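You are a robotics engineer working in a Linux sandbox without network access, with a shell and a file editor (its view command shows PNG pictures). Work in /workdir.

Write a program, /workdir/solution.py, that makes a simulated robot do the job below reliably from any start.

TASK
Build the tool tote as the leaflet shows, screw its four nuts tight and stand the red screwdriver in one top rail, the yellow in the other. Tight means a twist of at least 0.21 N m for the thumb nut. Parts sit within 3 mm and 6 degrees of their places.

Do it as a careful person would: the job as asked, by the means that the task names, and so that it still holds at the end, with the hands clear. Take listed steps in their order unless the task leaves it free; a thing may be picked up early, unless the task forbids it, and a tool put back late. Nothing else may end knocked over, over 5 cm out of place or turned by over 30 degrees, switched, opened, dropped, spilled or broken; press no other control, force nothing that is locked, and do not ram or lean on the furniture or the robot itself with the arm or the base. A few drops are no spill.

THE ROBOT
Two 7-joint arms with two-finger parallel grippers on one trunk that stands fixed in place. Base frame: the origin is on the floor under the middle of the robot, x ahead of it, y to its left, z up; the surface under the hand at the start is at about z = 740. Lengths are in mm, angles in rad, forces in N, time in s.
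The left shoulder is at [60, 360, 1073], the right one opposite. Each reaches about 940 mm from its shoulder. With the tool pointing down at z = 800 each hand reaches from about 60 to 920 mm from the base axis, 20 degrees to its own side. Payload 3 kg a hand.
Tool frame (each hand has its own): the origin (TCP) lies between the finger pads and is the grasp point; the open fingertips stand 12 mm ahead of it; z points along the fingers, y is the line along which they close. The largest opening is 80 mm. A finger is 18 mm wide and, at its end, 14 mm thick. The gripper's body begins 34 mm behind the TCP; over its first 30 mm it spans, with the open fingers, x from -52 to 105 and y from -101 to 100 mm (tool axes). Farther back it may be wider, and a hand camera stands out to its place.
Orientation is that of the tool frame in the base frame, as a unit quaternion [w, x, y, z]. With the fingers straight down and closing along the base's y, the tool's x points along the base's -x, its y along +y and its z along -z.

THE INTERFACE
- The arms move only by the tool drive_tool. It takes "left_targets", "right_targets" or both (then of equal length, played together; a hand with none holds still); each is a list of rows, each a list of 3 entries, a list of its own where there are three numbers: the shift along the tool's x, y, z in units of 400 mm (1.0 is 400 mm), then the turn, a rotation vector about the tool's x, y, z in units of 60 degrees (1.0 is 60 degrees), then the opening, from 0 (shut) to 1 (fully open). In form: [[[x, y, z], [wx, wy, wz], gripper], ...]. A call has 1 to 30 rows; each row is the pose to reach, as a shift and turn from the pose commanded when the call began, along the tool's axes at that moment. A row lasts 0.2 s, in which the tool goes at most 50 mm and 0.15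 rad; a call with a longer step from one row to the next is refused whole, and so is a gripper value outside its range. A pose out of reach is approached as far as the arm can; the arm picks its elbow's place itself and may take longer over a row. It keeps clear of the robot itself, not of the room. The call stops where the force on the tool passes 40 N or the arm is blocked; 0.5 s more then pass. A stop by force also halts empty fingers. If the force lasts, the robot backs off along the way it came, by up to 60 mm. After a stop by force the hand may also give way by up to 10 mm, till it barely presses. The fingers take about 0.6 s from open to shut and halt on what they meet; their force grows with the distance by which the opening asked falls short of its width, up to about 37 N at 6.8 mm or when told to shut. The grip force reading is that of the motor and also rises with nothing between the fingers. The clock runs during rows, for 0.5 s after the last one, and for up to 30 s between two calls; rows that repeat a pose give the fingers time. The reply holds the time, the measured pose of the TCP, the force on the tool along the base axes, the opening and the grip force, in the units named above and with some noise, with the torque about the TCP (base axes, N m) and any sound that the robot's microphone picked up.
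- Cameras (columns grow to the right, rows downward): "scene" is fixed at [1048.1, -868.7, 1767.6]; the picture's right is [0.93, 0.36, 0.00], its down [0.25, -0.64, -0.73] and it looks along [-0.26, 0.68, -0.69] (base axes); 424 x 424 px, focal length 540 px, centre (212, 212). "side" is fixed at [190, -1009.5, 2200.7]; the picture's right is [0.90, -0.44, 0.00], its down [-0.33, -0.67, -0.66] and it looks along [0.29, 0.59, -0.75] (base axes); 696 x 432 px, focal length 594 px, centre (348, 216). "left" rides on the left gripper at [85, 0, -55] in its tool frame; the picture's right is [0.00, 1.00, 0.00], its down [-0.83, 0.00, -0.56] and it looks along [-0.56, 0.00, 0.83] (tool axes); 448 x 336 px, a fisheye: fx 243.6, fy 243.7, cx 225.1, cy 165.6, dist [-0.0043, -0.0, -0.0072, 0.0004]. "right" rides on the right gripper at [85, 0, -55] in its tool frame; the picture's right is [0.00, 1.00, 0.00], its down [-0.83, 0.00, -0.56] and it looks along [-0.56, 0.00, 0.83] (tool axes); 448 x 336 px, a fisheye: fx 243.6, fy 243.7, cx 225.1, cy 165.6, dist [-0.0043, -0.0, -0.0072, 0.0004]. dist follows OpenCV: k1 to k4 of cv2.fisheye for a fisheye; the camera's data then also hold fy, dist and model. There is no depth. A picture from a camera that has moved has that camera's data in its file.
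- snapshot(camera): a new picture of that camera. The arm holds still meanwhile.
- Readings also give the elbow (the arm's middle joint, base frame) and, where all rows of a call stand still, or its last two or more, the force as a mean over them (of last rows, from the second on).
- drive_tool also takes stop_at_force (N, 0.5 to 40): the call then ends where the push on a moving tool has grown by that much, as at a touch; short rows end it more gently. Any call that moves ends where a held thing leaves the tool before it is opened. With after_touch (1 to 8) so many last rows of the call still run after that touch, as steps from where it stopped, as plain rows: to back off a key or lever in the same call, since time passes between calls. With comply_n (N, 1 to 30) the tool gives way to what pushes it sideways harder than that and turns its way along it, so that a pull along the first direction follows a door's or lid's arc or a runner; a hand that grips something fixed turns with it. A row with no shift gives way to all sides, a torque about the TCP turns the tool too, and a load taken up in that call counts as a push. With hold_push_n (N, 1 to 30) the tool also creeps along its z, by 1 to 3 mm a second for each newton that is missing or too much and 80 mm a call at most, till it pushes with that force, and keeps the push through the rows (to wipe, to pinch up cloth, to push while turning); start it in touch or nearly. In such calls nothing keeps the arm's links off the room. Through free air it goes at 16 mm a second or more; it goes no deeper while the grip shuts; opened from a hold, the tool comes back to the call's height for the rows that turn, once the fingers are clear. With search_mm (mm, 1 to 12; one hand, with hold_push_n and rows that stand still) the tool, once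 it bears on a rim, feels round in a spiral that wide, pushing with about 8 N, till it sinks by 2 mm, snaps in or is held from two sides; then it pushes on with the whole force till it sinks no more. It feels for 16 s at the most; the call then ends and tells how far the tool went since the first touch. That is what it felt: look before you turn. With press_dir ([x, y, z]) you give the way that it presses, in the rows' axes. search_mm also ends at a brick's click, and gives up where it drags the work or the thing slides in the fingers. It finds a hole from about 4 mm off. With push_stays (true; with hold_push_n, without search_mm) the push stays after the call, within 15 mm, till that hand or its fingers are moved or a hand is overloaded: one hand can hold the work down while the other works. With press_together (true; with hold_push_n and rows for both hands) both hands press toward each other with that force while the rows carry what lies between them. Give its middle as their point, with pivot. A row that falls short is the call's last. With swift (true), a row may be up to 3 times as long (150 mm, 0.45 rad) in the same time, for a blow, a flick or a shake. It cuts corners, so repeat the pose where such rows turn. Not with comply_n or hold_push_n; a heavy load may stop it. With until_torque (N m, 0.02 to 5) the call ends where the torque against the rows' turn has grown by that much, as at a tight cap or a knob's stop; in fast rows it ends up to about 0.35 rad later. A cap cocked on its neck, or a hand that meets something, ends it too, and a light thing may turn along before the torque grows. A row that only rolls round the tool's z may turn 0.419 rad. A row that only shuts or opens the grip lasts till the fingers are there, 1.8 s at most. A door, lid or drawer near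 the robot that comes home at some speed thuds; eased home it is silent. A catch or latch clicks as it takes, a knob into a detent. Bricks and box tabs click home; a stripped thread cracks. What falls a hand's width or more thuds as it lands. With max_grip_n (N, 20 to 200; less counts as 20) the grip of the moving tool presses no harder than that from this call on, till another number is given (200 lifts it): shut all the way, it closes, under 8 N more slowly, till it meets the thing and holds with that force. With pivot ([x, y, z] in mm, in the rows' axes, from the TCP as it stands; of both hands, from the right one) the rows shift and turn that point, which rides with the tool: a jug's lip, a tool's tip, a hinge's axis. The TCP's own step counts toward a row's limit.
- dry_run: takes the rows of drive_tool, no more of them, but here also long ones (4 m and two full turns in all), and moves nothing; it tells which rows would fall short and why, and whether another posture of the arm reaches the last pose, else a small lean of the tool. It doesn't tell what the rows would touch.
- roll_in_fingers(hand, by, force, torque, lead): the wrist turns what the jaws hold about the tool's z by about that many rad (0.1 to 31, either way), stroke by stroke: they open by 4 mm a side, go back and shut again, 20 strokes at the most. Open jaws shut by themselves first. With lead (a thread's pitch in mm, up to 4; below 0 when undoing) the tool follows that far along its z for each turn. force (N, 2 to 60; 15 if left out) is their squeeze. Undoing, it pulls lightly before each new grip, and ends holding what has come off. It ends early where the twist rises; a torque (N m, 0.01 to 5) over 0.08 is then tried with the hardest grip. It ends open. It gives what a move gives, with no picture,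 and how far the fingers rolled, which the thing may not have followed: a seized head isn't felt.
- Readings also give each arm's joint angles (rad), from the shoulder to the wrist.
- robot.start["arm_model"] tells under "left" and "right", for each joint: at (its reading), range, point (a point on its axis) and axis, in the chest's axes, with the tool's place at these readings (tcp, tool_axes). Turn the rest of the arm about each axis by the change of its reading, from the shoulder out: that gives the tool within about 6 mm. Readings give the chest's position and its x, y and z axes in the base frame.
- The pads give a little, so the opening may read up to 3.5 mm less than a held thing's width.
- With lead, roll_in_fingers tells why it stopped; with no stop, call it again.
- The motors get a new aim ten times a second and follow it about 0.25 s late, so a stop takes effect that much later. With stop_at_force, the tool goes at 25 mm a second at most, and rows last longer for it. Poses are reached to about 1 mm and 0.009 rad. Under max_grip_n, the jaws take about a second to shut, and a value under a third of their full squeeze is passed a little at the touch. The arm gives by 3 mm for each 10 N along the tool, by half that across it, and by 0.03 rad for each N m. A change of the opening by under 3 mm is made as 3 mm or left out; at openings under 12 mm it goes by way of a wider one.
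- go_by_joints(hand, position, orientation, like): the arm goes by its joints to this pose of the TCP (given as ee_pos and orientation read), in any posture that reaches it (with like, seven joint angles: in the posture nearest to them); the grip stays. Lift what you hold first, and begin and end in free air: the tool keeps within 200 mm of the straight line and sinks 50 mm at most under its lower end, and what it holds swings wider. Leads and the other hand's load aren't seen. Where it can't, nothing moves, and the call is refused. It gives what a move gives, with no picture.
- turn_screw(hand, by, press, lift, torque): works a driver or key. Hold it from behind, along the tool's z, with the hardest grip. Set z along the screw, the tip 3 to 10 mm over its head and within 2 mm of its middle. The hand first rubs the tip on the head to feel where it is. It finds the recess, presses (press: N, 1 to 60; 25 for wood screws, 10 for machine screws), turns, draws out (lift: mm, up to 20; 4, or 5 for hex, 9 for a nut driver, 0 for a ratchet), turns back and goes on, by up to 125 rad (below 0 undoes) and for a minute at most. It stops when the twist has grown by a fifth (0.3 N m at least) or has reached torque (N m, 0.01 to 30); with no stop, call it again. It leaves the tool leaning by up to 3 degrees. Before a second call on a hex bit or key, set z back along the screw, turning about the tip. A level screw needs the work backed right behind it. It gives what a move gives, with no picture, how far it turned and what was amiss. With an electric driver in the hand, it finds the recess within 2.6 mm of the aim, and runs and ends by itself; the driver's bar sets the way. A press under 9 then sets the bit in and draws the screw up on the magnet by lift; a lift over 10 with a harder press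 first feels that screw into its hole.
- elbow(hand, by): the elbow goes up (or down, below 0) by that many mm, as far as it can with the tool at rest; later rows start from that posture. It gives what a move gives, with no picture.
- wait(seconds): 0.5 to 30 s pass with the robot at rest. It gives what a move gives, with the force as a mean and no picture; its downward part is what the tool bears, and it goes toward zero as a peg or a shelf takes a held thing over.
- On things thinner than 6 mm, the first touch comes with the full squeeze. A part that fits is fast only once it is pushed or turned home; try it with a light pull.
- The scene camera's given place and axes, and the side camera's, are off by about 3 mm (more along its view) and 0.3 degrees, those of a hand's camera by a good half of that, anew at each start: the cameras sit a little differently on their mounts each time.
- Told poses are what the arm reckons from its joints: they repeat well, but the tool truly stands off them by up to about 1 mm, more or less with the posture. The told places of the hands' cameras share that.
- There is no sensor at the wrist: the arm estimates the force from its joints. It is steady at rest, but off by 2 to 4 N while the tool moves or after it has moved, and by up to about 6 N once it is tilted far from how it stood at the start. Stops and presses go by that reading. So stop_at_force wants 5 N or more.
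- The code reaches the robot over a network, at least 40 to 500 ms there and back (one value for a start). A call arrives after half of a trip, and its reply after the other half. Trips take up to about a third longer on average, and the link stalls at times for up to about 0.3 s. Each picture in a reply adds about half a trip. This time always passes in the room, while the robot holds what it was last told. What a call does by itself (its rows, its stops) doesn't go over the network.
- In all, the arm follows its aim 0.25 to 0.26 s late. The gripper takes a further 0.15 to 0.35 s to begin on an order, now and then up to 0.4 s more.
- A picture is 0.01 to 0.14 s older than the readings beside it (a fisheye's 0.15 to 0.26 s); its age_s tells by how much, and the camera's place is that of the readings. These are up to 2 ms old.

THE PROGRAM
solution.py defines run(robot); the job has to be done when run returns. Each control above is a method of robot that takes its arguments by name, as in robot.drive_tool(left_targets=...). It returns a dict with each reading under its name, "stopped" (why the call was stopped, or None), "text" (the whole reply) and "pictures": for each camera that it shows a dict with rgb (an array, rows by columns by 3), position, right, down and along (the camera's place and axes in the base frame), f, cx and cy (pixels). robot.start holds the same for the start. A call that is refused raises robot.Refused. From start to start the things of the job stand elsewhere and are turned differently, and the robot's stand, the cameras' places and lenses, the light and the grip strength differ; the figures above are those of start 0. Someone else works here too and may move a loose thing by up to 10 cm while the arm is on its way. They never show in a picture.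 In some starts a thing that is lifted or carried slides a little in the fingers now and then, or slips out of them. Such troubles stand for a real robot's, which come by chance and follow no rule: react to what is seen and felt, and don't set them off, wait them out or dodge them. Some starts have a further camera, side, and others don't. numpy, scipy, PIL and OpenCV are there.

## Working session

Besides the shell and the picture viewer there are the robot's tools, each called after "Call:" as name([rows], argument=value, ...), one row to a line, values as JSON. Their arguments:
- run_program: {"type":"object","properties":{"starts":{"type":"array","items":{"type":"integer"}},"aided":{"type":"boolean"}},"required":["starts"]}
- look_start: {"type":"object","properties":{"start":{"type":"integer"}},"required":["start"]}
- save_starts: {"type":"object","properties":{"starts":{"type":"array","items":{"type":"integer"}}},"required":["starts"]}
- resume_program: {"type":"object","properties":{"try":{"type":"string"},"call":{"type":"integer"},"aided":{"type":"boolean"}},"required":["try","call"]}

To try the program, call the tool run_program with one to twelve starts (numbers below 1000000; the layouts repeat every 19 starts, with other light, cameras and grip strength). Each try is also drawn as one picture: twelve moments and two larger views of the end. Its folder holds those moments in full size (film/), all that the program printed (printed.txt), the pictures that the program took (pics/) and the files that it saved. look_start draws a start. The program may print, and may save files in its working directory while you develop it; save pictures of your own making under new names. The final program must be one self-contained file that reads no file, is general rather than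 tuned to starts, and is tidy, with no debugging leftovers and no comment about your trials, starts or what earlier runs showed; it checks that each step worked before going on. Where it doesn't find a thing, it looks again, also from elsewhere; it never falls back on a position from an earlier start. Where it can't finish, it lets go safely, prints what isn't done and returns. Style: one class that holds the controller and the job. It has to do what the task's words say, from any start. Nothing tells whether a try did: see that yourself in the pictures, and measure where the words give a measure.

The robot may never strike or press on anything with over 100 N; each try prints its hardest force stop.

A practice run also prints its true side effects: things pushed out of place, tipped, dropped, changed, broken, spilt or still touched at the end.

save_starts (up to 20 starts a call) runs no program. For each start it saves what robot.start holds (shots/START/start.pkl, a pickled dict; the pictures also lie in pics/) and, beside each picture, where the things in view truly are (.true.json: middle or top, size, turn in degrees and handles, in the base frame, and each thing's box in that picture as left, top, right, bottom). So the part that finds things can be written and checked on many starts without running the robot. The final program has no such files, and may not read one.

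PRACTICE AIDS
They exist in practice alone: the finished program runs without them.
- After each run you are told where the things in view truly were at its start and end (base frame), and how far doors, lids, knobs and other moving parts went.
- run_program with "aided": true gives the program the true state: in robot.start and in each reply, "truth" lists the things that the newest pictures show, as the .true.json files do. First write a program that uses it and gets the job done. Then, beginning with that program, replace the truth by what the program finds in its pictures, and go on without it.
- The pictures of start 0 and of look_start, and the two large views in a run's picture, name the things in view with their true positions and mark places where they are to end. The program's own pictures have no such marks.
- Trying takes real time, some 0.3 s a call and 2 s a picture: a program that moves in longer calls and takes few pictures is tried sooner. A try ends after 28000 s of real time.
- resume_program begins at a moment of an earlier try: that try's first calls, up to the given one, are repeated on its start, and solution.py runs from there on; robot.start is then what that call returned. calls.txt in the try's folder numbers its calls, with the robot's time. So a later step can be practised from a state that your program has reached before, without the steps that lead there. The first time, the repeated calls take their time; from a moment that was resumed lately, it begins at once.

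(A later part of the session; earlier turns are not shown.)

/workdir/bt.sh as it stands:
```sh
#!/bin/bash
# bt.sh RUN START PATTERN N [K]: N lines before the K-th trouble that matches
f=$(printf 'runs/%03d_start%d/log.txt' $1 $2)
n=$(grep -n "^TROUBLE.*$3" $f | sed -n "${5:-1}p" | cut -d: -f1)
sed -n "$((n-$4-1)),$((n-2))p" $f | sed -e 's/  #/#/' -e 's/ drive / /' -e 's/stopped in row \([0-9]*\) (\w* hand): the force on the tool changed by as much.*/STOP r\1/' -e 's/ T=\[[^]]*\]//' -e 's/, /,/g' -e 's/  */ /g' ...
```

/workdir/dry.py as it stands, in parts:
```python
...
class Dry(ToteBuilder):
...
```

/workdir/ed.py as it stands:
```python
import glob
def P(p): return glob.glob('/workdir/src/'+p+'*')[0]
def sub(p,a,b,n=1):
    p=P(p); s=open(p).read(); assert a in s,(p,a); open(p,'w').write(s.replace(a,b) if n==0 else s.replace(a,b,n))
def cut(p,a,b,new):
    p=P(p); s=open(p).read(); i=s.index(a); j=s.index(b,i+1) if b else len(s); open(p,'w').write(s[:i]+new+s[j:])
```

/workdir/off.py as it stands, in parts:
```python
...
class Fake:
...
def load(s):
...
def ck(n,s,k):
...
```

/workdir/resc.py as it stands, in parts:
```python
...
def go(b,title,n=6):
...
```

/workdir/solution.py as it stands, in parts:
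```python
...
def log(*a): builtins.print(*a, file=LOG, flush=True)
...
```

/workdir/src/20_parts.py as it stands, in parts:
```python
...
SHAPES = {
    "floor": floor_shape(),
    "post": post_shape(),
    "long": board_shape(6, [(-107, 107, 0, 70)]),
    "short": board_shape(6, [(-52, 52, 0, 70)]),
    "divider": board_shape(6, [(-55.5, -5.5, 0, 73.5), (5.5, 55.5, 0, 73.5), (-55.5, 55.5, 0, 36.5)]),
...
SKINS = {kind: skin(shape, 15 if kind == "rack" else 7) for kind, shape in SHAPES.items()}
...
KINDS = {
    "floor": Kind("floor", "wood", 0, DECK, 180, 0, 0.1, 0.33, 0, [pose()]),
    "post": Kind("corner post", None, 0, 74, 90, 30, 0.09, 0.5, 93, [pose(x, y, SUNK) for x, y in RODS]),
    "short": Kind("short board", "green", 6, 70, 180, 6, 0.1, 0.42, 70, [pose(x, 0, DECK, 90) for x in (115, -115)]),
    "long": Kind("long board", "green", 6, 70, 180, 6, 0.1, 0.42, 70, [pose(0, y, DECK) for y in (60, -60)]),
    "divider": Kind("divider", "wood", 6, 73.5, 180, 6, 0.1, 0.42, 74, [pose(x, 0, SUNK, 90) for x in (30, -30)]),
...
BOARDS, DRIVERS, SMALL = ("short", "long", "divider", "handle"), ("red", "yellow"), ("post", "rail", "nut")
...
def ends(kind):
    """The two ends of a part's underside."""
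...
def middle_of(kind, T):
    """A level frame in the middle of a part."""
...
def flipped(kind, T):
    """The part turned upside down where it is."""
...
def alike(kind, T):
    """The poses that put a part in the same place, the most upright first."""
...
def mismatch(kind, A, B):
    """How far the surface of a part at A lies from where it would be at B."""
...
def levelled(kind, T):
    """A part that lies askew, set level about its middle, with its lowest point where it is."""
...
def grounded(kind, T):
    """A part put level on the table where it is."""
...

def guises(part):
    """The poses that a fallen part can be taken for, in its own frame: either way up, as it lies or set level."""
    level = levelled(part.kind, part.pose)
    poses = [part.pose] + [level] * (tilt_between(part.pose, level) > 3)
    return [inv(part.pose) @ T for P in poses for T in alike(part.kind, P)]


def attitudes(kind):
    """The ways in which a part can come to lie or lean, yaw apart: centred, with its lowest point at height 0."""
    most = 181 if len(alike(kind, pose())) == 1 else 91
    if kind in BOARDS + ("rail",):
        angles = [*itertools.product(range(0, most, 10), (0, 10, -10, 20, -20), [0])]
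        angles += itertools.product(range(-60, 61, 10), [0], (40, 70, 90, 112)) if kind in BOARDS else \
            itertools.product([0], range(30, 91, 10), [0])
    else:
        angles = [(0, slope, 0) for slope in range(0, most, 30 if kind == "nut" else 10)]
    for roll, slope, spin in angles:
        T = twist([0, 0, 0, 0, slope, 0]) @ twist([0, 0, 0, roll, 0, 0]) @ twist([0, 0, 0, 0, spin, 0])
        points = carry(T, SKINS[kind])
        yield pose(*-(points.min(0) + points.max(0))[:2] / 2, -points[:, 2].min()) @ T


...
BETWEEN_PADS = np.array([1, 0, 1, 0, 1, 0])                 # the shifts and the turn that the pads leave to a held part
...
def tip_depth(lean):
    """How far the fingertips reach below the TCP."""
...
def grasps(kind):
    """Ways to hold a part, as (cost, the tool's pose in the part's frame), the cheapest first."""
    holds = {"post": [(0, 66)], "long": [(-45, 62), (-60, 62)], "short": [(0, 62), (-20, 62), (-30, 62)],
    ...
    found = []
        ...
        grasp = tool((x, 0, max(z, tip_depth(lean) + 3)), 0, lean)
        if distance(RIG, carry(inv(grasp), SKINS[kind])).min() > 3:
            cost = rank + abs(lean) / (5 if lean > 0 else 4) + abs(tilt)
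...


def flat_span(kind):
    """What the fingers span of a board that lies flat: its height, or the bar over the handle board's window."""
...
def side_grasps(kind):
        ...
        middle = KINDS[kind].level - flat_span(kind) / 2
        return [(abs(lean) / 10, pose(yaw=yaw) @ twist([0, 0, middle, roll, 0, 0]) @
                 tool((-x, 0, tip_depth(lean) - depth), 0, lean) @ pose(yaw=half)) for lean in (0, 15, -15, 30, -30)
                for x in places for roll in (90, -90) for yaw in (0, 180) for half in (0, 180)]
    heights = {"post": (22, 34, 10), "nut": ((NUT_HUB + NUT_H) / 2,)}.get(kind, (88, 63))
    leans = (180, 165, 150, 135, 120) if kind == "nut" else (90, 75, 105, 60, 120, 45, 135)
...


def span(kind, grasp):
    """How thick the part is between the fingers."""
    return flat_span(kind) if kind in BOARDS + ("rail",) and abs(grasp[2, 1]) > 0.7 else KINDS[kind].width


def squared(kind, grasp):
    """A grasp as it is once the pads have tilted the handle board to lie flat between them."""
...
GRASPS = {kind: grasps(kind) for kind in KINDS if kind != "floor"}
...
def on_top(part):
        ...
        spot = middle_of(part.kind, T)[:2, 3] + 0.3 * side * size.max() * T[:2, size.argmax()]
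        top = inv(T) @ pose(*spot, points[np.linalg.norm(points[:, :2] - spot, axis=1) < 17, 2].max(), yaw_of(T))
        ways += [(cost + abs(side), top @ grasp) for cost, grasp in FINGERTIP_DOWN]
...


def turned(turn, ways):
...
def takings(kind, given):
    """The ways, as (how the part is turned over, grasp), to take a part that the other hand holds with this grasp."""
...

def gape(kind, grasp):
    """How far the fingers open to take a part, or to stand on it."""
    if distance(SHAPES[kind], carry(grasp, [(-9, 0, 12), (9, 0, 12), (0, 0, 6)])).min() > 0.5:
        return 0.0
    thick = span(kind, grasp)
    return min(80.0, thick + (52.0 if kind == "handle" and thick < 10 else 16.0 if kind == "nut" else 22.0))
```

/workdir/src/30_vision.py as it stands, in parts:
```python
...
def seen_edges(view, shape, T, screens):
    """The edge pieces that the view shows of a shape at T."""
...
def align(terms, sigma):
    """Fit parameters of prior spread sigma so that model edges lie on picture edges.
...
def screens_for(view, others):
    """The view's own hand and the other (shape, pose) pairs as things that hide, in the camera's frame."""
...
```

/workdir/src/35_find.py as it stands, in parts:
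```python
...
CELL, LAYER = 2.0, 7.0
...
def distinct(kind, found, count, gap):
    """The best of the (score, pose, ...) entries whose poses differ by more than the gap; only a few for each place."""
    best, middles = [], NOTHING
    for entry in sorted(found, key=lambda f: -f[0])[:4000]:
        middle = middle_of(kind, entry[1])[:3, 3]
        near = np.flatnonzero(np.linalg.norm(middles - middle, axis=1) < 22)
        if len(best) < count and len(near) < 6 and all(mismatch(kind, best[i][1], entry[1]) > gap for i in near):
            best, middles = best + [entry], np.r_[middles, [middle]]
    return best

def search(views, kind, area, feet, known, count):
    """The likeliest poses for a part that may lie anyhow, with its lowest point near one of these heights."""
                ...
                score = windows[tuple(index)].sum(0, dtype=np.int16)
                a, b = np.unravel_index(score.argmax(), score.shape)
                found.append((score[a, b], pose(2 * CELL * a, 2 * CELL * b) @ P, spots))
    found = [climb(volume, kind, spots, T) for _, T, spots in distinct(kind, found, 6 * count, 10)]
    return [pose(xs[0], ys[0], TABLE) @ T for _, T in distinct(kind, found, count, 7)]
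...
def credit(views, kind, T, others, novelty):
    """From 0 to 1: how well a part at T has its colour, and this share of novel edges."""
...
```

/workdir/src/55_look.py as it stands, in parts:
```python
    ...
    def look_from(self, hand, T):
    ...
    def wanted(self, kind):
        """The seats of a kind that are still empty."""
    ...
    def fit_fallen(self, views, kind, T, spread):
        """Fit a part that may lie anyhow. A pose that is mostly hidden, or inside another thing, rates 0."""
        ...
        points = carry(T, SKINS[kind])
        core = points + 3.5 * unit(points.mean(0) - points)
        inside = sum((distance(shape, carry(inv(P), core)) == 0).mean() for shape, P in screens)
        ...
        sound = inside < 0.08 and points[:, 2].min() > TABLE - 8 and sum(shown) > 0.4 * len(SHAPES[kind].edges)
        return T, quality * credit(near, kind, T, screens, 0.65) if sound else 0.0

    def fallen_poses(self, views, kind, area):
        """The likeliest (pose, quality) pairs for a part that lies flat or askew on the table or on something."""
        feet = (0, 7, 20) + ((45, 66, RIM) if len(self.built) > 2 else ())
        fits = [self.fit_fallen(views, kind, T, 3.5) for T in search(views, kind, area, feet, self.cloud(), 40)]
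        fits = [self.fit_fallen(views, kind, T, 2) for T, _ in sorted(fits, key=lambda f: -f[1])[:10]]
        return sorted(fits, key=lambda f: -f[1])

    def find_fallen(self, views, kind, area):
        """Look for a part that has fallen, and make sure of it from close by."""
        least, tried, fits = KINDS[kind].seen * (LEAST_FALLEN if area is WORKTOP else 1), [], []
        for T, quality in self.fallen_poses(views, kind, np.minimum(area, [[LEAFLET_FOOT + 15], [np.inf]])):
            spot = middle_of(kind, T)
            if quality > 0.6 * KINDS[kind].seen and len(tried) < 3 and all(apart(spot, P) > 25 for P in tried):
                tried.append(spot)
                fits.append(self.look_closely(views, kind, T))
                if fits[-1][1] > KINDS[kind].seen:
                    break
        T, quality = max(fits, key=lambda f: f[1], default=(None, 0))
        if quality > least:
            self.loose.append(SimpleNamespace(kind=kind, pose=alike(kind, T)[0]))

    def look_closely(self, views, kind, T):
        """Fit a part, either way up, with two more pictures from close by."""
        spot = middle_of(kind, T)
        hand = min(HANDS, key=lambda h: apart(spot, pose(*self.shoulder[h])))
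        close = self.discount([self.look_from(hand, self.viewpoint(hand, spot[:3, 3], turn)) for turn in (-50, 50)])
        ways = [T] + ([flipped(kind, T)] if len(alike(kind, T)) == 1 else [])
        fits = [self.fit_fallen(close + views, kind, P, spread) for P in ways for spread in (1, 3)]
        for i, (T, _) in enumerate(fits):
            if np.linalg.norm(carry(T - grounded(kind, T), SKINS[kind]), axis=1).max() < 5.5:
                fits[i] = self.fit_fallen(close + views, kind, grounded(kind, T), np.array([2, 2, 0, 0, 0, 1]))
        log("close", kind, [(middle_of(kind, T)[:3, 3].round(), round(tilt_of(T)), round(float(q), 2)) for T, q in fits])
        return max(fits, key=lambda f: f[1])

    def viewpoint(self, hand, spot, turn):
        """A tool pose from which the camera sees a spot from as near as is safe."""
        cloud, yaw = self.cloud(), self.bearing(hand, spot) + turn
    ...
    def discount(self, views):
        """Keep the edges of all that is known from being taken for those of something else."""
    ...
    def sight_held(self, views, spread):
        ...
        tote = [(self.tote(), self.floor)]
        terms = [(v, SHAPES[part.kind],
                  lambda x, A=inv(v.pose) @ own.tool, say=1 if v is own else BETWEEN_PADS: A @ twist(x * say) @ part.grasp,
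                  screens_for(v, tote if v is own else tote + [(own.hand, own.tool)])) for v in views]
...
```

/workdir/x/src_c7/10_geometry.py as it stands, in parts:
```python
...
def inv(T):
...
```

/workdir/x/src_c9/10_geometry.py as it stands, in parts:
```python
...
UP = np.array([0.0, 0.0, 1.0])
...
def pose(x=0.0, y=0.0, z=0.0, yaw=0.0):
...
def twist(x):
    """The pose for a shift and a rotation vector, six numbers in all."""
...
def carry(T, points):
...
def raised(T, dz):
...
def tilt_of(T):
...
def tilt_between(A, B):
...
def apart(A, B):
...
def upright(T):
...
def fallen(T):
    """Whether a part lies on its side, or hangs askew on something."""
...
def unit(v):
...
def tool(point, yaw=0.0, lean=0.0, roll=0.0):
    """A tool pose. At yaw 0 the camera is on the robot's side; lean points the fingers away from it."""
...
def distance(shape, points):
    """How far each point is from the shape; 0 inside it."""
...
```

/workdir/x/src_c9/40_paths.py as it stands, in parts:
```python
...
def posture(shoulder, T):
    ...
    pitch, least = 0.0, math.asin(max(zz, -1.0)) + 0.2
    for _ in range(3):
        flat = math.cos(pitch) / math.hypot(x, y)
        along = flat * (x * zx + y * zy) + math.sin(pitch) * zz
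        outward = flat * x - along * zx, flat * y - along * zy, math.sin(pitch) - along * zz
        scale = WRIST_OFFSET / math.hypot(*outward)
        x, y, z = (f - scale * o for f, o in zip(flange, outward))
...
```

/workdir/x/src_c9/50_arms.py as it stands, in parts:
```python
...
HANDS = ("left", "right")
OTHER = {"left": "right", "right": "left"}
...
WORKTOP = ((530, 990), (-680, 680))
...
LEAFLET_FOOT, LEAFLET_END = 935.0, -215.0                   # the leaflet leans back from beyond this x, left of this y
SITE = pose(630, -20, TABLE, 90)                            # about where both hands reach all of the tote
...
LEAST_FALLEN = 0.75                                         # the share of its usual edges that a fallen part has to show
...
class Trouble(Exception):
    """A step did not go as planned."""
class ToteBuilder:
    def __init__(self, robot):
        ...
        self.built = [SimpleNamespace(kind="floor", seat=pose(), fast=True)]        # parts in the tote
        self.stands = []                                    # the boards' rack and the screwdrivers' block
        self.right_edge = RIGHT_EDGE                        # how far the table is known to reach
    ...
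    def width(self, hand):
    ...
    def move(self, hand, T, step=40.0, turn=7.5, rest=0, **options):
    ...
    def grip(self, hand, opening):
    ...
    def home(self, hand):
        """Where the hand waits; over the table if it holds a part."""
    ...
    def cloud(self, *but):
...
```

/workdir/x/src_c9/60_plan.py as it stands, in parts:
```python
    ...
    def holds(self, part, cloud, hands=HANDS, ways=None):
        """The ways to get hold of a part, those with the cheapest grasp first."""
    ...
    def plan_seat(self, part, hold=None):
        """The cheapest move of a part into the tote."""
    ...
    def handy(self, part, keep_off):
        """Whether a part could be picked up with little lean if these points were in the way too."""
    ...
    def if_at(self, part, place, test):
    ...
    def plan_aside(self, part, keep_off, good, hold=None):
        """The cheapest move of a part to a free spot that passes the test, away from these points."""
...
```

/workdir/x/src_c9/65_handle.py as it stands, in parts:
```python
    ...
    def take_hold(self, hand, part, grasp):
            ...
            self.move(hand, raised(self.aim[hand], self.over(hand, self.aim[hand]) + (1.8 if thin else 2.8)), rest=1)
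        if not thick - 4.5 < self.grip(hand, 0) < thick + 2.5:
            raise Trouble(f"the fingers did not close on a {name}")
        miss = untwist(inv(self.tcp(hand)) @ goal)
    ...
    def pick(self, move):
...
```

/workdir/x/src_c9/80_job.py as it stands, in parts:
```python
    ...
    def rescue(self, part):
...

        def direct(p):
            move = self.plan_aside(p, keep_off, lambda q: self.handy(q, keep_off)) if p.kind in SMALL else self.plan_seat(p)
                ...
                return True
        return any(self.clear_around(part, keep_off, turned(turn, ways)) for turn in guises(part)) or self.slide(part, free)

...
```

View /workdir/v/a.png

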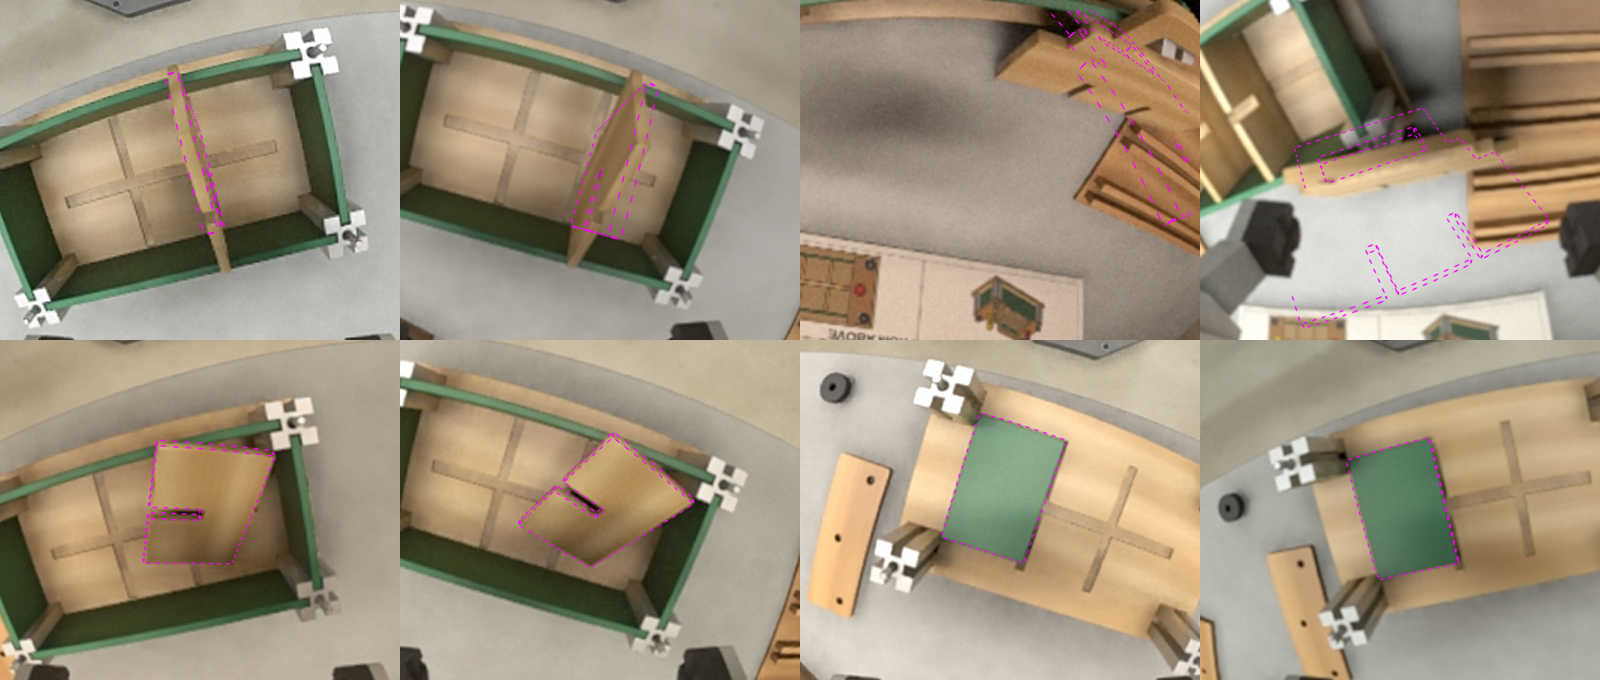

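```bash
cd /workdir && python - <<'E'
from ed import *
sub('55','''core = points + 3.5 * unit(points.mean(0) - points)''','''core = points + 3.5 * unit(points.mean(0) - points) + 2.5 * UP''')
sub('55','''        fits = [self.fit_fallen(views, kind, T, 3.5) for T in search(views, kind, area, feet, self.cloud(), 40)]
''','''        middle = pose(z=KINDS[kind].level / 2)
        wedged = [raised(self.floor @ seat, height) @ middle @ twist([0, 0, 0, 0, angle, 0]) @ inv(middle)
                  for seat in self.wanted(kind) if kind in BOARDS for height in (30, 45, 60) for angle in (-32, -16, 16, 32)]
        fits = [self.fit_fallen(views, kind, T, 3.5) for T in search(views, kind, area, feet, self.cloud(), 50) + wedged]
''')
sub('35','''                a, b = np.unravel_index(score.argmax(), score.shape)
                found.append((score[a, b], pose(2 * CELL * a, 2 * CELL * b) @ P, spots))
''','''                for _ in range(3):
                    a, b = divmod(int(score.argmax()), score.shape[1])
                    found.append((score[a, b], pose(2 * CELL * a, 2 * CELL * b) @ P, spots))
                    score[max(a - 8, 0):a + 9, max(b - 8, 0):b + 9] = 0
''')
sub('35','key=lambda f: -f[0])[:4000]','key=lambda f: -f[0])[:12000]')
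sub('35','''        if len(best) < count and len(near) < 6 and all(mismatch(kind, best[i][1], entry[1]) > gap for i in near):
            best, middles = best + [entry], np.r_[middles, [middle]]
''','''        if len(near) < 5 and all(mismatch(kind, best[i][1], entry[1]) > gap for i in near):
            best, middles = best + [entry], np.r_[middles, [middle]]
        if len(best) == count:
            break
''')
sub('35','distinct(kind, found, 6 * count, 10)','distinct(kind, found, 10 * count, 10)')
E
python chk.py; (python ev.py 22 23 28 33  > x/ev/a.txt 2>&1 &  python ev.py 34 39 43 46 > x/ev/b.txt 2>&1; wait); sort -n x/ev/a.txt x/ev/b.txt | cut -c1-200
```

```text
unused {'grasps', 'side_grasps', 'run'}
no attr set() unused methods {'__init__', 'build'}
22 divider 45s loose [] [('divider', [(1, 0.57), (93, 0.53), (71, 0.42)])]
23 divider 43s loose [] [('divider', [(2, 0.44), (35, 0.37), (45, 0.3)])]
28 handle 53s loose [] [('handle', [(307, 0.19), (308, 0.18), (296, 0.18)])]
33 divider 46s loose [] [('divider', [(36, 0.38), (63, 0.3), (82, 0.3)])]
34 divider 46s loose [] [('divider', [(81, 0.34), (55, 0.33), (60, 0.33)])]
39 short 41s loose [] [('short', [(2, 0.83), (28, 0.19), (28, 0.18)])]
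43 short 42s loose [] [('short', [(1, 0.65), (24, 0.4)])]
46 handle 55s loose [] [('handle', [(5, 0.56), (11, 0.46), (233, 0.27)])]
```

```bash
cd /workdir && python - <<'E'
from ed import *
cut('55','    def find_fallen(','    def viewpoint(','''    def find_fallen(self, views, kind, area):
        """Look for a part that has fallen, and make sure of it from close by."""
        seen, tried, fits = KINDS[kind].seen, [], [(None, 0.0)]
        for T, quality in self.fallen_poses(views, kind, area):
            spot = middle_of(kind, T)
            if quality > 0.5 * seen > 0.5 * fits[0][1] and len(tried) < 3 and all(apart(spot, P) > 40 for P in tried):
                tried.append(spot)
                fits.append(self.look_closely(views, kind, T))
                if fits[-1][1] < seen + 0.1:
                    fits += self.fallen_poses(views, kind, spot[:2, 3:] + (-60, 60))[:1]
                    log("again", middle_of(kind, fits[-1][0])[:3, 3].round(), round(float(fits[-1][1]), 2))
                fits.sort(key=lambda f: -f[1])
        if fits[0][1] > seen * (LEAST_FALLEN if area is WORKTOP else 1):
            self.loose.append(SimpleNamespace(kind=kind, pose=alike(kind, fits[0][0])[0]))

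    def look_closely(self, views, kind, T):
        """Fit a part, either way up, after adding two pictures from close by to the views."""
        spot = middle_of(kind, T)
        hand = min(HANDS, key=lambda h: apart(spot, pose(*self.shoulder[h])))
        views += self.discount([self.look_from(hand, self.viewpoint(hand, spot[:3, 3], turn)) for turn in (-50, 50)])
        ways = [T] + ([flipped(kind, T)] if len(alike(kind, T)) == 1 else [])
        fits = [self.fit_fallen(views, kind, P, spread) for P in ways for spread in (1, 3)]
        for i, (T, _) in enumerate(fits):
            if np.linalg.norm(carry(T - grounded(kind, T), SKINS[kind]), axis=1).max() < 5.5:
                fits[i] = self.fit_fallen(views, kind, grounded(kind, T), np.array([2, 2, 0, 0, 0, 1]))
        log("close", kind, [(middle_of(kind, T)[:3, 3].round(), round(tilt_of(T)), round(float(q), 2)) for T, q in fits])
        return max(fits, key=lambda f: f[1])

''')
sub('55','''        middle = pose(z=KINDS[kind].level / 2)
''','''        middle, area = pose(z=KINDS[kind].level / 2), np.minimum(area, [[LEAFLET_FOOT + 15], [np.inf]])
''')
sub('55','''        return T, quality * credit(near, kind, T, screens, 0.65) if sound else 0.0''','''        doubt = 0.8 ** sum(p.kind == kind and mismatch(kind, p.pose, T) < 10 for p in self.missed)
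        return T, quality * doubt * credit(near, kind, T, screens, 0.65) if sound else 0.0''')
sub('50','''        self.stands = [] ''','''        self.missed = []                                    # fallen parts as they were taken to lie when a grasp failed
        self.stands = [] ''')
sub('65','''            raise Trouble(f"the fingers did not close on a {name}")''','''            self.missed.append(part)
            raise Trouble(f"the fingers did not close on a {name}")''')
cut('55','''        terms = [(v, SHAPES[part.kind],
                  lambda x, A=inv(v.pose) @ own.tool''',None,'''        shifts = (12, -12, 24, -24) if part.kind in BOARDS and len(views) > 1 else ()
        best = None
        for shift, size in [(0, spread), (0, 7)] + [(shift, 5) for shift in shifts]:
            start = part.grasp @ pose(shift)
            terms = [(v, SHAPES[part.kind],
                      lambda x, A=inv(v.pose) @ own.tool, say=1 if v is own else BETWEEN_PADS: A @ twist(x * say) @ start,
                      screens_for(v, tote if v is own else tote + [(own.hand, own.tool)])) for v in views]
            x, quality, left = align(terms, (size, 0.4, size, min(size, 3) if part.kind in DRIVERS else 0.4, size, 0.4))
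            log("held", part.kind, shift, x, round(quality, 2), left)
            shown = sum(len(seen_edges(v, shape, place(x), screens)) for v, shape, place, screens in terms)
            if best is None or (quality > best[1] + 0.1 and shown > 0.7 * best[2]):
                best = twist(x) @ start, quality, shown
            if best[1] > 0.6:
                break
        if best[1] > 0.3:
            part.grasp = best[0]
        return best[1] > 0.3

''')
E
python chk.py; ./bt.sh 23 10 "handle board" 16 | cut -c1-140; grep -B3 "^TROUBLE the fingers met something on the way to a handle" runs/023_start10/log.txt | grep "t=" | cut -c1-130 | head -4
```

```text
unused {'side_grasps', 'grasps', 'run'}
no attr set() unused methods {'__init__', 'build'}
board handle 0.8 0.94
find rail [0.91,0.87]
find nut [0.92,0.96,0.71,0.84]
find red [0.09]
find yellow [0.09]
== ck24 call 844 t=1482.4 built 10 cpu 238
#845 t=1496.2 r [14] p=[429.9,-480.4,1048.7] F=[0.7,1.0,-0.4] w=79.8 g=0.1 
#846 t=1499.9 l [16] p=[829.9,453.9,992.2] F=[0.1,-1.3,-0.2] w=0.0 g=27.1 
#847 pic 306 left
rack [-0.07 0.01 -0.19 0.09 -0.06 -0.42] 0.78 [0.2 0.18 0.27 0.08 0.09 0.09]
sight handle [-0.05 0.29 -0.26 0.05 -0.1 -0.42] 0.78 [0.18 0.21 0.27 0.1 0.08 0.08]
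#848 t=1502.6 l [6] p=[871.7,459.1,929.5] F=[0.3,-2.0,0.4] w=0.0 g=27.1 
#849 pic 307 left
rack [-0.67 -0.4 -0.1 0.06 -0. 0.23] 0.6 [0.2 0.18 0.28 0.08 0.08 0.11]
sight handle [-0.81 0.03 -0.12 0.11 0.07 0.21] 0.63 [0.18 0.2 0.28 0.1 0.08 0.1 ]
#850 t=1503.6 l [1] p=[873.7,459.9,912.9] F=[-0.5,-1.9,0.5] w=0.0 g=27.3 
  #850 t=1503.6 drive l [1] p=[873.7, 459.9, 912.9] F=[-0.5, -1.9, 0.5] T=[-0.03, 0.08, -0.12] w=0.0 g=27.3 
  #851 t=1505.4 drive l [12, np.int64(8)] p=[875.7, 459.9, 905.9] F=[0.0, -1.6, 1.6] T=[0.09, 0.0, 0.02] w=0.0 g=28.1 stopped in r
  #893 t=1572.8 drive l [1] p=[873.4, 459.0, 912.4] F=[0.8, -1.2, 1.0] T=[-0.01, -0.07, 0.1] w=0.0 g=27.5 
  #894 t=1574.6 drive l [12, np.int64(8)] p=[875.0, 460.6, 905.7] F=[0.4, -0.4, 2.0] T=[-0.14, -0.07, 0.12] w=0.0 g=27.3 stopped i
```

```bash
cd /workdir && cat dry.py resc2.py dry.sh
```

```text
# kinematic dry run of the planning on the offline worlds
from off import *
import off, traceback
off.log=lambda *a:None
class Dry(ToteBuilder):
    def tcp(s,h): return s.aim[h] if hasattr(s,'aim') else ToteBuilder.tcp(s,h)
    def drive(s,h,path,**o):
        for T in path:
            st,tu,*_=posture(s.shoulder[h],T)
            if st<0 or abs(tu)>161: s.notes.add(f'REACH {h} {st:.0f} {tu:.0f} {s.story[-1:]} {traceback.extract_stack()[-3].name} {traceback.extract_stack()[-4].name}')
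        s.busy=h; s.rows+=len(path); s.calls+=1; s.aim[h]=path[-1]; return False
    def raise_elbow(s,h): pass
    def over(s,h,g): return 0
    def tighten(s,h,nut,first,swing): s.story.append(f'[{swing:.0f}]'); s.let_go(h); nut.fast=True; nut.seat[2,3]=RAIL_TOP
    def find_in_seat(s,v,kind,seat,hands=()): s.built.append(SimpleNamespace(kind=kind,seat=seat,fast=True)); return True
    def width(s,h): return s.w
    def take_hold(s,h,p,g): s.w=span(p.kind,g); ToteBuilder.take_hold(s,h,p,g)
    def look(s,h): return SimpleNamespace(by=h,hand=0,tool=0)
    def sight(s,*a): return True
    sight_held=sight
    def tote_in(s,*a): return s.floor
    def side_views(s,*a): return []
    def hand_at(s,h): return 0
    def settle(s,h,T,*a): s.aim[h]=T
    def hand_over(s,h,pl): s.story.append('HANDOVER'); ToteBuilder.hand_over(s,h,pl)
    def lookout(s,h):
        T=ToteBuilder.lookout(s,h); s.story.append('NOLOOK' if T is None else '<%.0f>'%np.degrees(np.arcsin(abs(T[:2,1]@s.aim[OTHER[h]][:2,1])))); return T
    def pick(s,m):
        lean=np.degrees(np.arccos(-m.grasp[2,2])); s.story.append(f"{m.part.kind[:2]}{m.hand[0].upper()}{'>' if getattr(m,'place',pose())[2,3]<741 else ''}"+(f'/{lean:.0f}' if lean>1 else '')+(f'${m.cost:.0f}' if getattr(m,'cost',0)>4 else ''))
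        ToteBuilder.pick(s,m)
    def slide(s,p,g):
        a=p.pose.copy(); m=s.slide0(p,g); s.story.append(f"slide-{p.kind[:2]}{s.busy[0].upper() if m else 0}{apart(a,p.pose):.0f}"); return m
    def slide0(s,p,g):
        try: return ToteBuilder.slide(s,p,g)
        except Trouble:
            T=levelled(p.kind,p.pose); p.pose=raised(T,TABLE-carry(T,SKINS[p.kind])[:,2].min()); return True
    def unused(s,p,*a):
        m=ToteBuilder.plan_slide(s,p,*a); s.story.append(f"slide-{p.kind[:2]}"+(f"{m.hand[0].upper()}{apart(m.place,p.pose):.0f}/{np.degrees(np.arccos(-m.grasp[2,2])):.0f}" if m else 'X')); return m
    def pull_block(s,m,k): s.story.append(f'PULL{m.shift[:2,3]@s.block_load()[0].pose[:2,0]:.0f}'); return ToteBuilder.pull_block(s,m,k)
    def look_at_tote(s,h):
        ToteBuilder.look_at_tote(s,h); s.story.append(f'DRAG({s.floor[0,3]:.0f},{s.floor[1,3]:.0f},{yaw_of(s.floor):.0f}|{s.site_cost(s.floor):.0f})'); s.mid=s.things()
off.fit=lambda sh,T,*a,**k:(T,1,0)
def dry(n,w=None):
    b=Dry(Fake(start(n%19))); b.floor,b.loose,b.stands=w or pickle.load(open(f'x/w{n}.pkl','rb')); b.right_edge=min(b.right_edge,b.cloud()[:,1].min()); b.notes=set(); b.rows=b.calls=0; b.story=[]; b.mid=first=b.things(); t=time.time()
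    try:
        for i in range(50):
            if not b.step() or time.time()-t>70: break
    except Trouble as e: b.story.append('TROUBLE '+str(e)); b.mid=b.things()
    except Exception: b.story.append(traceback.format_exc()[-600:])
    import re; st=re.sub(r'shL <\d+> shL <\d+> loL <\d+> loL <\d+> diL <\d+> diL <\d+> haL <\d+>','..',' '.join(b.story))
    print(n,st,*list(b.notes)[:2],f'[{b.rows*.2+b.calls:.0f}s cpu {time.time()-t:.0f}]',flush=True)
    return plot(b.mid,str(n),extra=[i for i in first if i[0] in('floor','post','nut','rail')])
if __name__=='__main__':
    for n in map(int,sys.argv[1:]): cv2.imwrite(f'v/d{n}.png',dry(n))
from resc import *
KS=dict(post=1,short=5,long=7,divider=9,handle=10,rail=2,nut=14,red=18)
def case(seed,kind):
    rng=np.random.default_rng(seed); n=int(rng.integers(19)); b=Dry(Fake(start(n))); b.floor,b.loose,b.stands=pickle.load(open(f'x/w{n}.pkl','rb'))
    b.notes=set(); b.rows=b.calls=0; b.story=[]
    k=KS[kind] if kind!='nut' or seed%2 else 2
    while len(b.built)-1<k or (k>4 and not b.sited): b.step()
    p=([q for q in b.loose if q.kind==kind] or [q for q in b.loose if q.kind in DRIVERS])[0]; tree=cKDTree(b.cloud(p)[:,:2]); R_=[(T,) for T in attitudes(kind) if fallen(T) and np.abs(T[2,:3]).max()>.999 and carry(T,SKINS[kind])[:,2].max()<53]
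    for i in range(3000):
        s=rng.uniform(); c=p.pose[:2,3]*s+b.floor[:2,3]*(1-s)+rng.normal(size=2)*(30+i/20)
        T=pose(*c,TABLE,rng.uniform(0,360))@R_[rng.integers(len(R_))][0]; q=carry(T,SKINS[kind])[:,:2]
        if tree.query(q)[0].min()>3 and q[:,0].min()>520 and q[:,0].max()<900 and (np.abs(carry(inv(b.floor),np.c_[q,q[:,0]*0])[:,:2])>(137,82)).any(1).all(): break
    p.pose=alike(kind,T)[0]
    return go(b,f'{kind}{seed} L{n} t{tilt_of(p.pose):.0f}',8)
if __name__=='__main__':
    ims=[case(s,k) for k in sys.argv[3:] for s in range(int(sys.argv[1]),int(sys.argv[2]))]
    mont(ims,3,f'v/r_{sys.argv[3]}.png')
export OMP_NUM_THREADS=1 OPENBLAS_NUM_THREADS=1
cd /workdir; python dry.py 0 1 2 3 4 5 6 7 8 9 > x/o1 2>&1 & 
python dry.py 10 11 12 13 14 15 16 17 18 > x/o2 2>&1; wait; cat x/o1 x/o2
```

```bash
cd /workdir && python - <<'E'
from ed import *
cut('20','def guises(','def attitudes(','''def stood_up(kind, T):
    """A leaning board turned about its upper edge till it hangs straight down, as it does when it is pinched there."""
    points, normal = carry(T, SKINS[kind]), T[:3, 1] * np.sign(T[2, 1])
    pivot = pose(*points[points[:, 2] > points[:, 2].max() - 6].mean(0))
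    return pivot @ twist([0, 0, 0, *unit(np.cross(UP, normal)) * np.degrees(np.arcsin(normal[2]))]) @ inv(pivot) @ T


def guises(part):
    """The poses that a fallen part can be taken for, in its own frame: either way up; as it lies, or set straight."""
    leaning = part.kind in BOARDS and 0.1 < abs(part.pose[2, 1]) < 0.85
    straight = stood_up(part.kind, part.pose) if leaning else levelled(part.kind, part.pose)
    poses = [part.pose] + [straight] * (tilt_between(part.pose, straight) > 3)
    return [inv(part.pose) @ T for P in poses for T in alike(part.kind, P)]


''')
cut('20','def gape(',None,'''def gape(kind, grasp):
    """How far the fingers open to take a part, or to stand on it."""
    between_tips = [(x, y, 12) for x in (-9, 9) for y in range(-14, 15, 4)] + [(0, 0, 6)]
    if distance(SHAPES[kind], carry(squared(kind, grasp), between_tips)).min() > 0.5:
        return 0.0
    thick = span(kind, grasp)
    if thick < 10:
        x, y, z = np.abs(carry(inv(grasp) , SKINS[kind]) + (0, 0, 40)).T
        return float(np.clip(2 * y[(x < 13) & (z < 55)].max(initial=0) + 12, 61 if kind == "handle" else 28, 80))
    return min(80.0, thick + (16.0 if kind == "nut" else 22.0))


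''')
sub('20','inv(grasp) , ','inv(grasp), ')
sub('20','axis=1) < 17, 2]','axis=1) < 21, 2]')
sub('20','''        return [(abs(lean) / 10, pose(yaw=yaw) @ twist([0, 0, middle, roll, 0, 0]) @
                 tool((-x, 0, tip_depth(lean) - depth), 0, lean) @ pose(yaw=half)) for lean in (0, 15, -15, 30, -30)
                for x in places for roll in (90, -90) for yaw in (0, 180) for half in (0, 180)]
''','''        flat = [(abs(lean) / 10, twist([0, 0, middle, roll, 0, 0]) @ tool((-x, 0, tip_depth(lean) - depth), 0, lean))
                for lean in (0, 15, -15, 30, -30) for x in places for roll in (90, -90)]
        by_end = [(1 + abs(lean - 90) / 20, tool(ends(kind)[1] + (8, 0, z), 0, lean))
                  for lean in range(45, 181, 15) for z in (12, 35, 58) if kind in BOARDS and (lean < 130 or z < 20)]
        return [(cost, pose(yaw=yaw) @ grasp @ pose(yaw=half))
                for cost, grasp in flat + by_end for yaw in (0, 180) for half in (0, 180)]
''')
sub('20','''    return flat_span(kind) if kind in BOARDS + ("rail",) and abs(grasp[2, 1]) > 0.7 else KINDS[kind].width''',
'''    across = abs(grasp[2, 1]) > (0.87 if kind in BOARDS else 0.7)
    return flat_span(kind) if kind in BOARDS + ("rail",) and across else KINDS[kind].width''')
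cut('80','        def direct(p):','        return any(self.clear_around','''        def holds(turn, ways):
            found = self.holds(part, self.cloud(part), ways=turned(turn, ways))
            found = sorted(found, key=lambda hold: hold.cost + hold.cramp - (hold.hand == "left"))
            return [hold._replace(grasp=inv(turn) @ hold.grasp) for hold in found]

        def direct(turn):
            if part.kind in SMALL:
                moves = [self.if_at(part, part.pose @ turn, lambda p: self.plan_aside(p, keep_off, lambda q: self.handy(q, keep_off)))]
            else:
                moves = (self.plan_seat(part, hold) for hold in holds(turn, GRASPS[part.kind])[:30])
            return next((move for move in moves if move and move.cost < 16), None)

        def passed_on(turn):
            return next((hold for hold in holds(turn, ways)[:30] if any(takings(part.kind, hold.grasp))), None)

        def free(p):
            return any(hold.cramp < 1.8 for turn in guises(p) for hold in self.holds(p, self.cloud(p), ways=turned(turn, ways)))

        for test, turn in itertools.product((direct, passed_on), guises(part)):
            hold = test(turn)
            if hold:
                self.pick(SimpleNamespace(part=part, hand=hold.hand, grasp=turn @ hold.grasp))
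                part.grasp = part.grasp @ squared(part.kind, turn @ hold.grasp) @ inv(squared(part.kind, hold.grasp))
                return True
''')
sub('65','''        if not thick - 4.5 < self.grip(hand, 0) < thick + 2.5:
''','''        if self.grip(hand, 0) > thick + 2.5 and fallen(part.pose) and not self.held[OTHER[hand]]:
            self.move(hand, raised(self.aim[hand], 8), step=4, rest=3)  # once it is free, it turns straight between the pads
            goal = raised(goal, 8)
        if not thick - 4.5 < self.width(hand) < thick + 2.5:
''')
E
python chk.py; cat resc.py
cat > rs2.py <<'E'
# dry rescue on the recorded fallen poses
import os; os.environ['OMP_NUM_THREADS']=os.environ['OPENBLAS_NUM_THREADS']='1'
import off
realfit=off.fit
from resc import *
from mkset import *
E=pickle.load(open('x/set.pkl','rb')); ims=[]
for i in map(int,sys.argv[1:]):
    e=E[i]; rec=[r for r in pickle.load(open(f'x/ev/{i}.pkl','rb')) if r[0]=='fit_fallen' and r[2]<5.5]
    if not rec: continue
    T=max(rec,key=lambda r:r[4])[-1]; kind=e['kind']
    c=ck(e['run'],e['s'],e['ck']); b=Dry(Fake(start(e['s']%19))); b.__dict__.update(c.__dict__); b.held={h:None for h in HANDS}; b.aim={h:b.home(h) for h in HANDS}
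    b.notes=set(); b.rows=b.calls=0; b.story=[]; b.floor=upright(b.floor)
    m=min(filter(None,map(b.plan_seat,[p for p in b.loose if p.kind==kind])),default=None,key=lambda m:m.cost+apart(m.part.pose,SITE)/200)
    p=m.part if m else min([p for p in b.loose if p.kind==kind],key=lambda p:apart(p.pose,T)); p.pose=alike(kind,T)[0]
    ims.append(go(b,f'{i} {kind} t{tilt_of(p.pose):.0f} lean{np.degrees(np.arcsin(abs(p.pose[2,1]))):.0f}',4))
E
(python rs2.py 7 14 17 18 21 22 24 25 27 29 > x/o1 2>&1 & python rs2.py 31 35 37 39 40 41 42 43 46 0 > x/o2 2>&1; wait); cut -c1-230 x/o1 x/o2
```

```text
unused {'side_grasps', 'run', 'grasps'}
no attr set() unused methods {'__init__', 'build'}
from dry import *
def go(b,title,n=6):
    b.notes=set(); b.rows=b.calls=0; b.story=[]; first=b.things(); t=time.time()
    try:
        for i in range(n):
            if not b.step() or not (any(fallen(p.pose) for p in b.loose) or any(b.held.values())): break
    except Trouble as e: b.story.append('TROUBLE '+str(e))
    except Exception: b.story.append(traceback.format_exc()[-700:])
    print(title,' '.join(b.story),*list(b.notes)[:2],'LEFT' if any(fallen(p.pose) for p in b.loose) else '',f'[cpu {time.time()-t:.0f}]',flush=True)
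    return plot(first,title)
if __name__=='__main__':
    ims=[]
    for s in (39,41,54):
        b=Dry(Fake(start(s%19))); b.floor,b.loose,b.stands,b.built=pickle.load(open(f'x/f{s}.pkl','rb')); b.sited=s==41 and False
        print([(p.kind,untwist(p.pose).round(),round(tilt_of(p.pose))) for p in b.loose if fallen(p.pose)],len(b.built))
        ims.append(go(b,str(s)))
    mont(ims,2)
7 long t90 lean89 slide-loL25 loL>/90 HANDOVER <12>  [cpu 1]
14 handle t4 lean0 haL <38>  [cpu 0]
17 long t78 lean59 loL>/90 HANDOVER <27>  [cpu 0]
18 divider t90 lean90 diL>/90 HANDOVER <3>  [cpu 0]
21 long t0 lean0 loL <16>  [cpu 0]
22 divider t34 lean1 diL> <1>  [cpu 0]
24 short t44 lean44 shL>/44 <10>  [cpu 1]
25 long t0 lean0 loL <1>  [cpu 0]
27 divider t87 lean73 diL>/90 HANDOVER <1>  [cpu 0]
29 post t68 lean3 poL>/90 HANDOVER  [cpu 1]
31 divider t180 lean0 diL>/150 HANDOVER <4>  [cpu 1]
35 handle t88 lean81 haL>/90 HANDOVER <27>  [cpu 1]
37 divider t91 lean77 diL>/90 TROUBLE a divider is held the wrong way  [cpu 1]
39 short t89 lean89 slide-sh00 shL <3> slide-shL150 shR>/90 TROUBLE a short board is held the wrong way  [cpu 6]
40 long t80 lean69 loL>/90 HANDOVER <11>  [cpu 0]
41 long t42 lean42 loL>/43 <18>  [cpu 0]
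42 divider t179 lean1 diL>/150 HANDOVER <3>  [cpu 1]
43 short t18 lean3 shR> <3>  [cpu 0]
46 handle t41 lean41 haL>/8 <18>  [cpu 1]
0 post t79 lean24 poL>/75 HANDOVER  [cpu 1]
```

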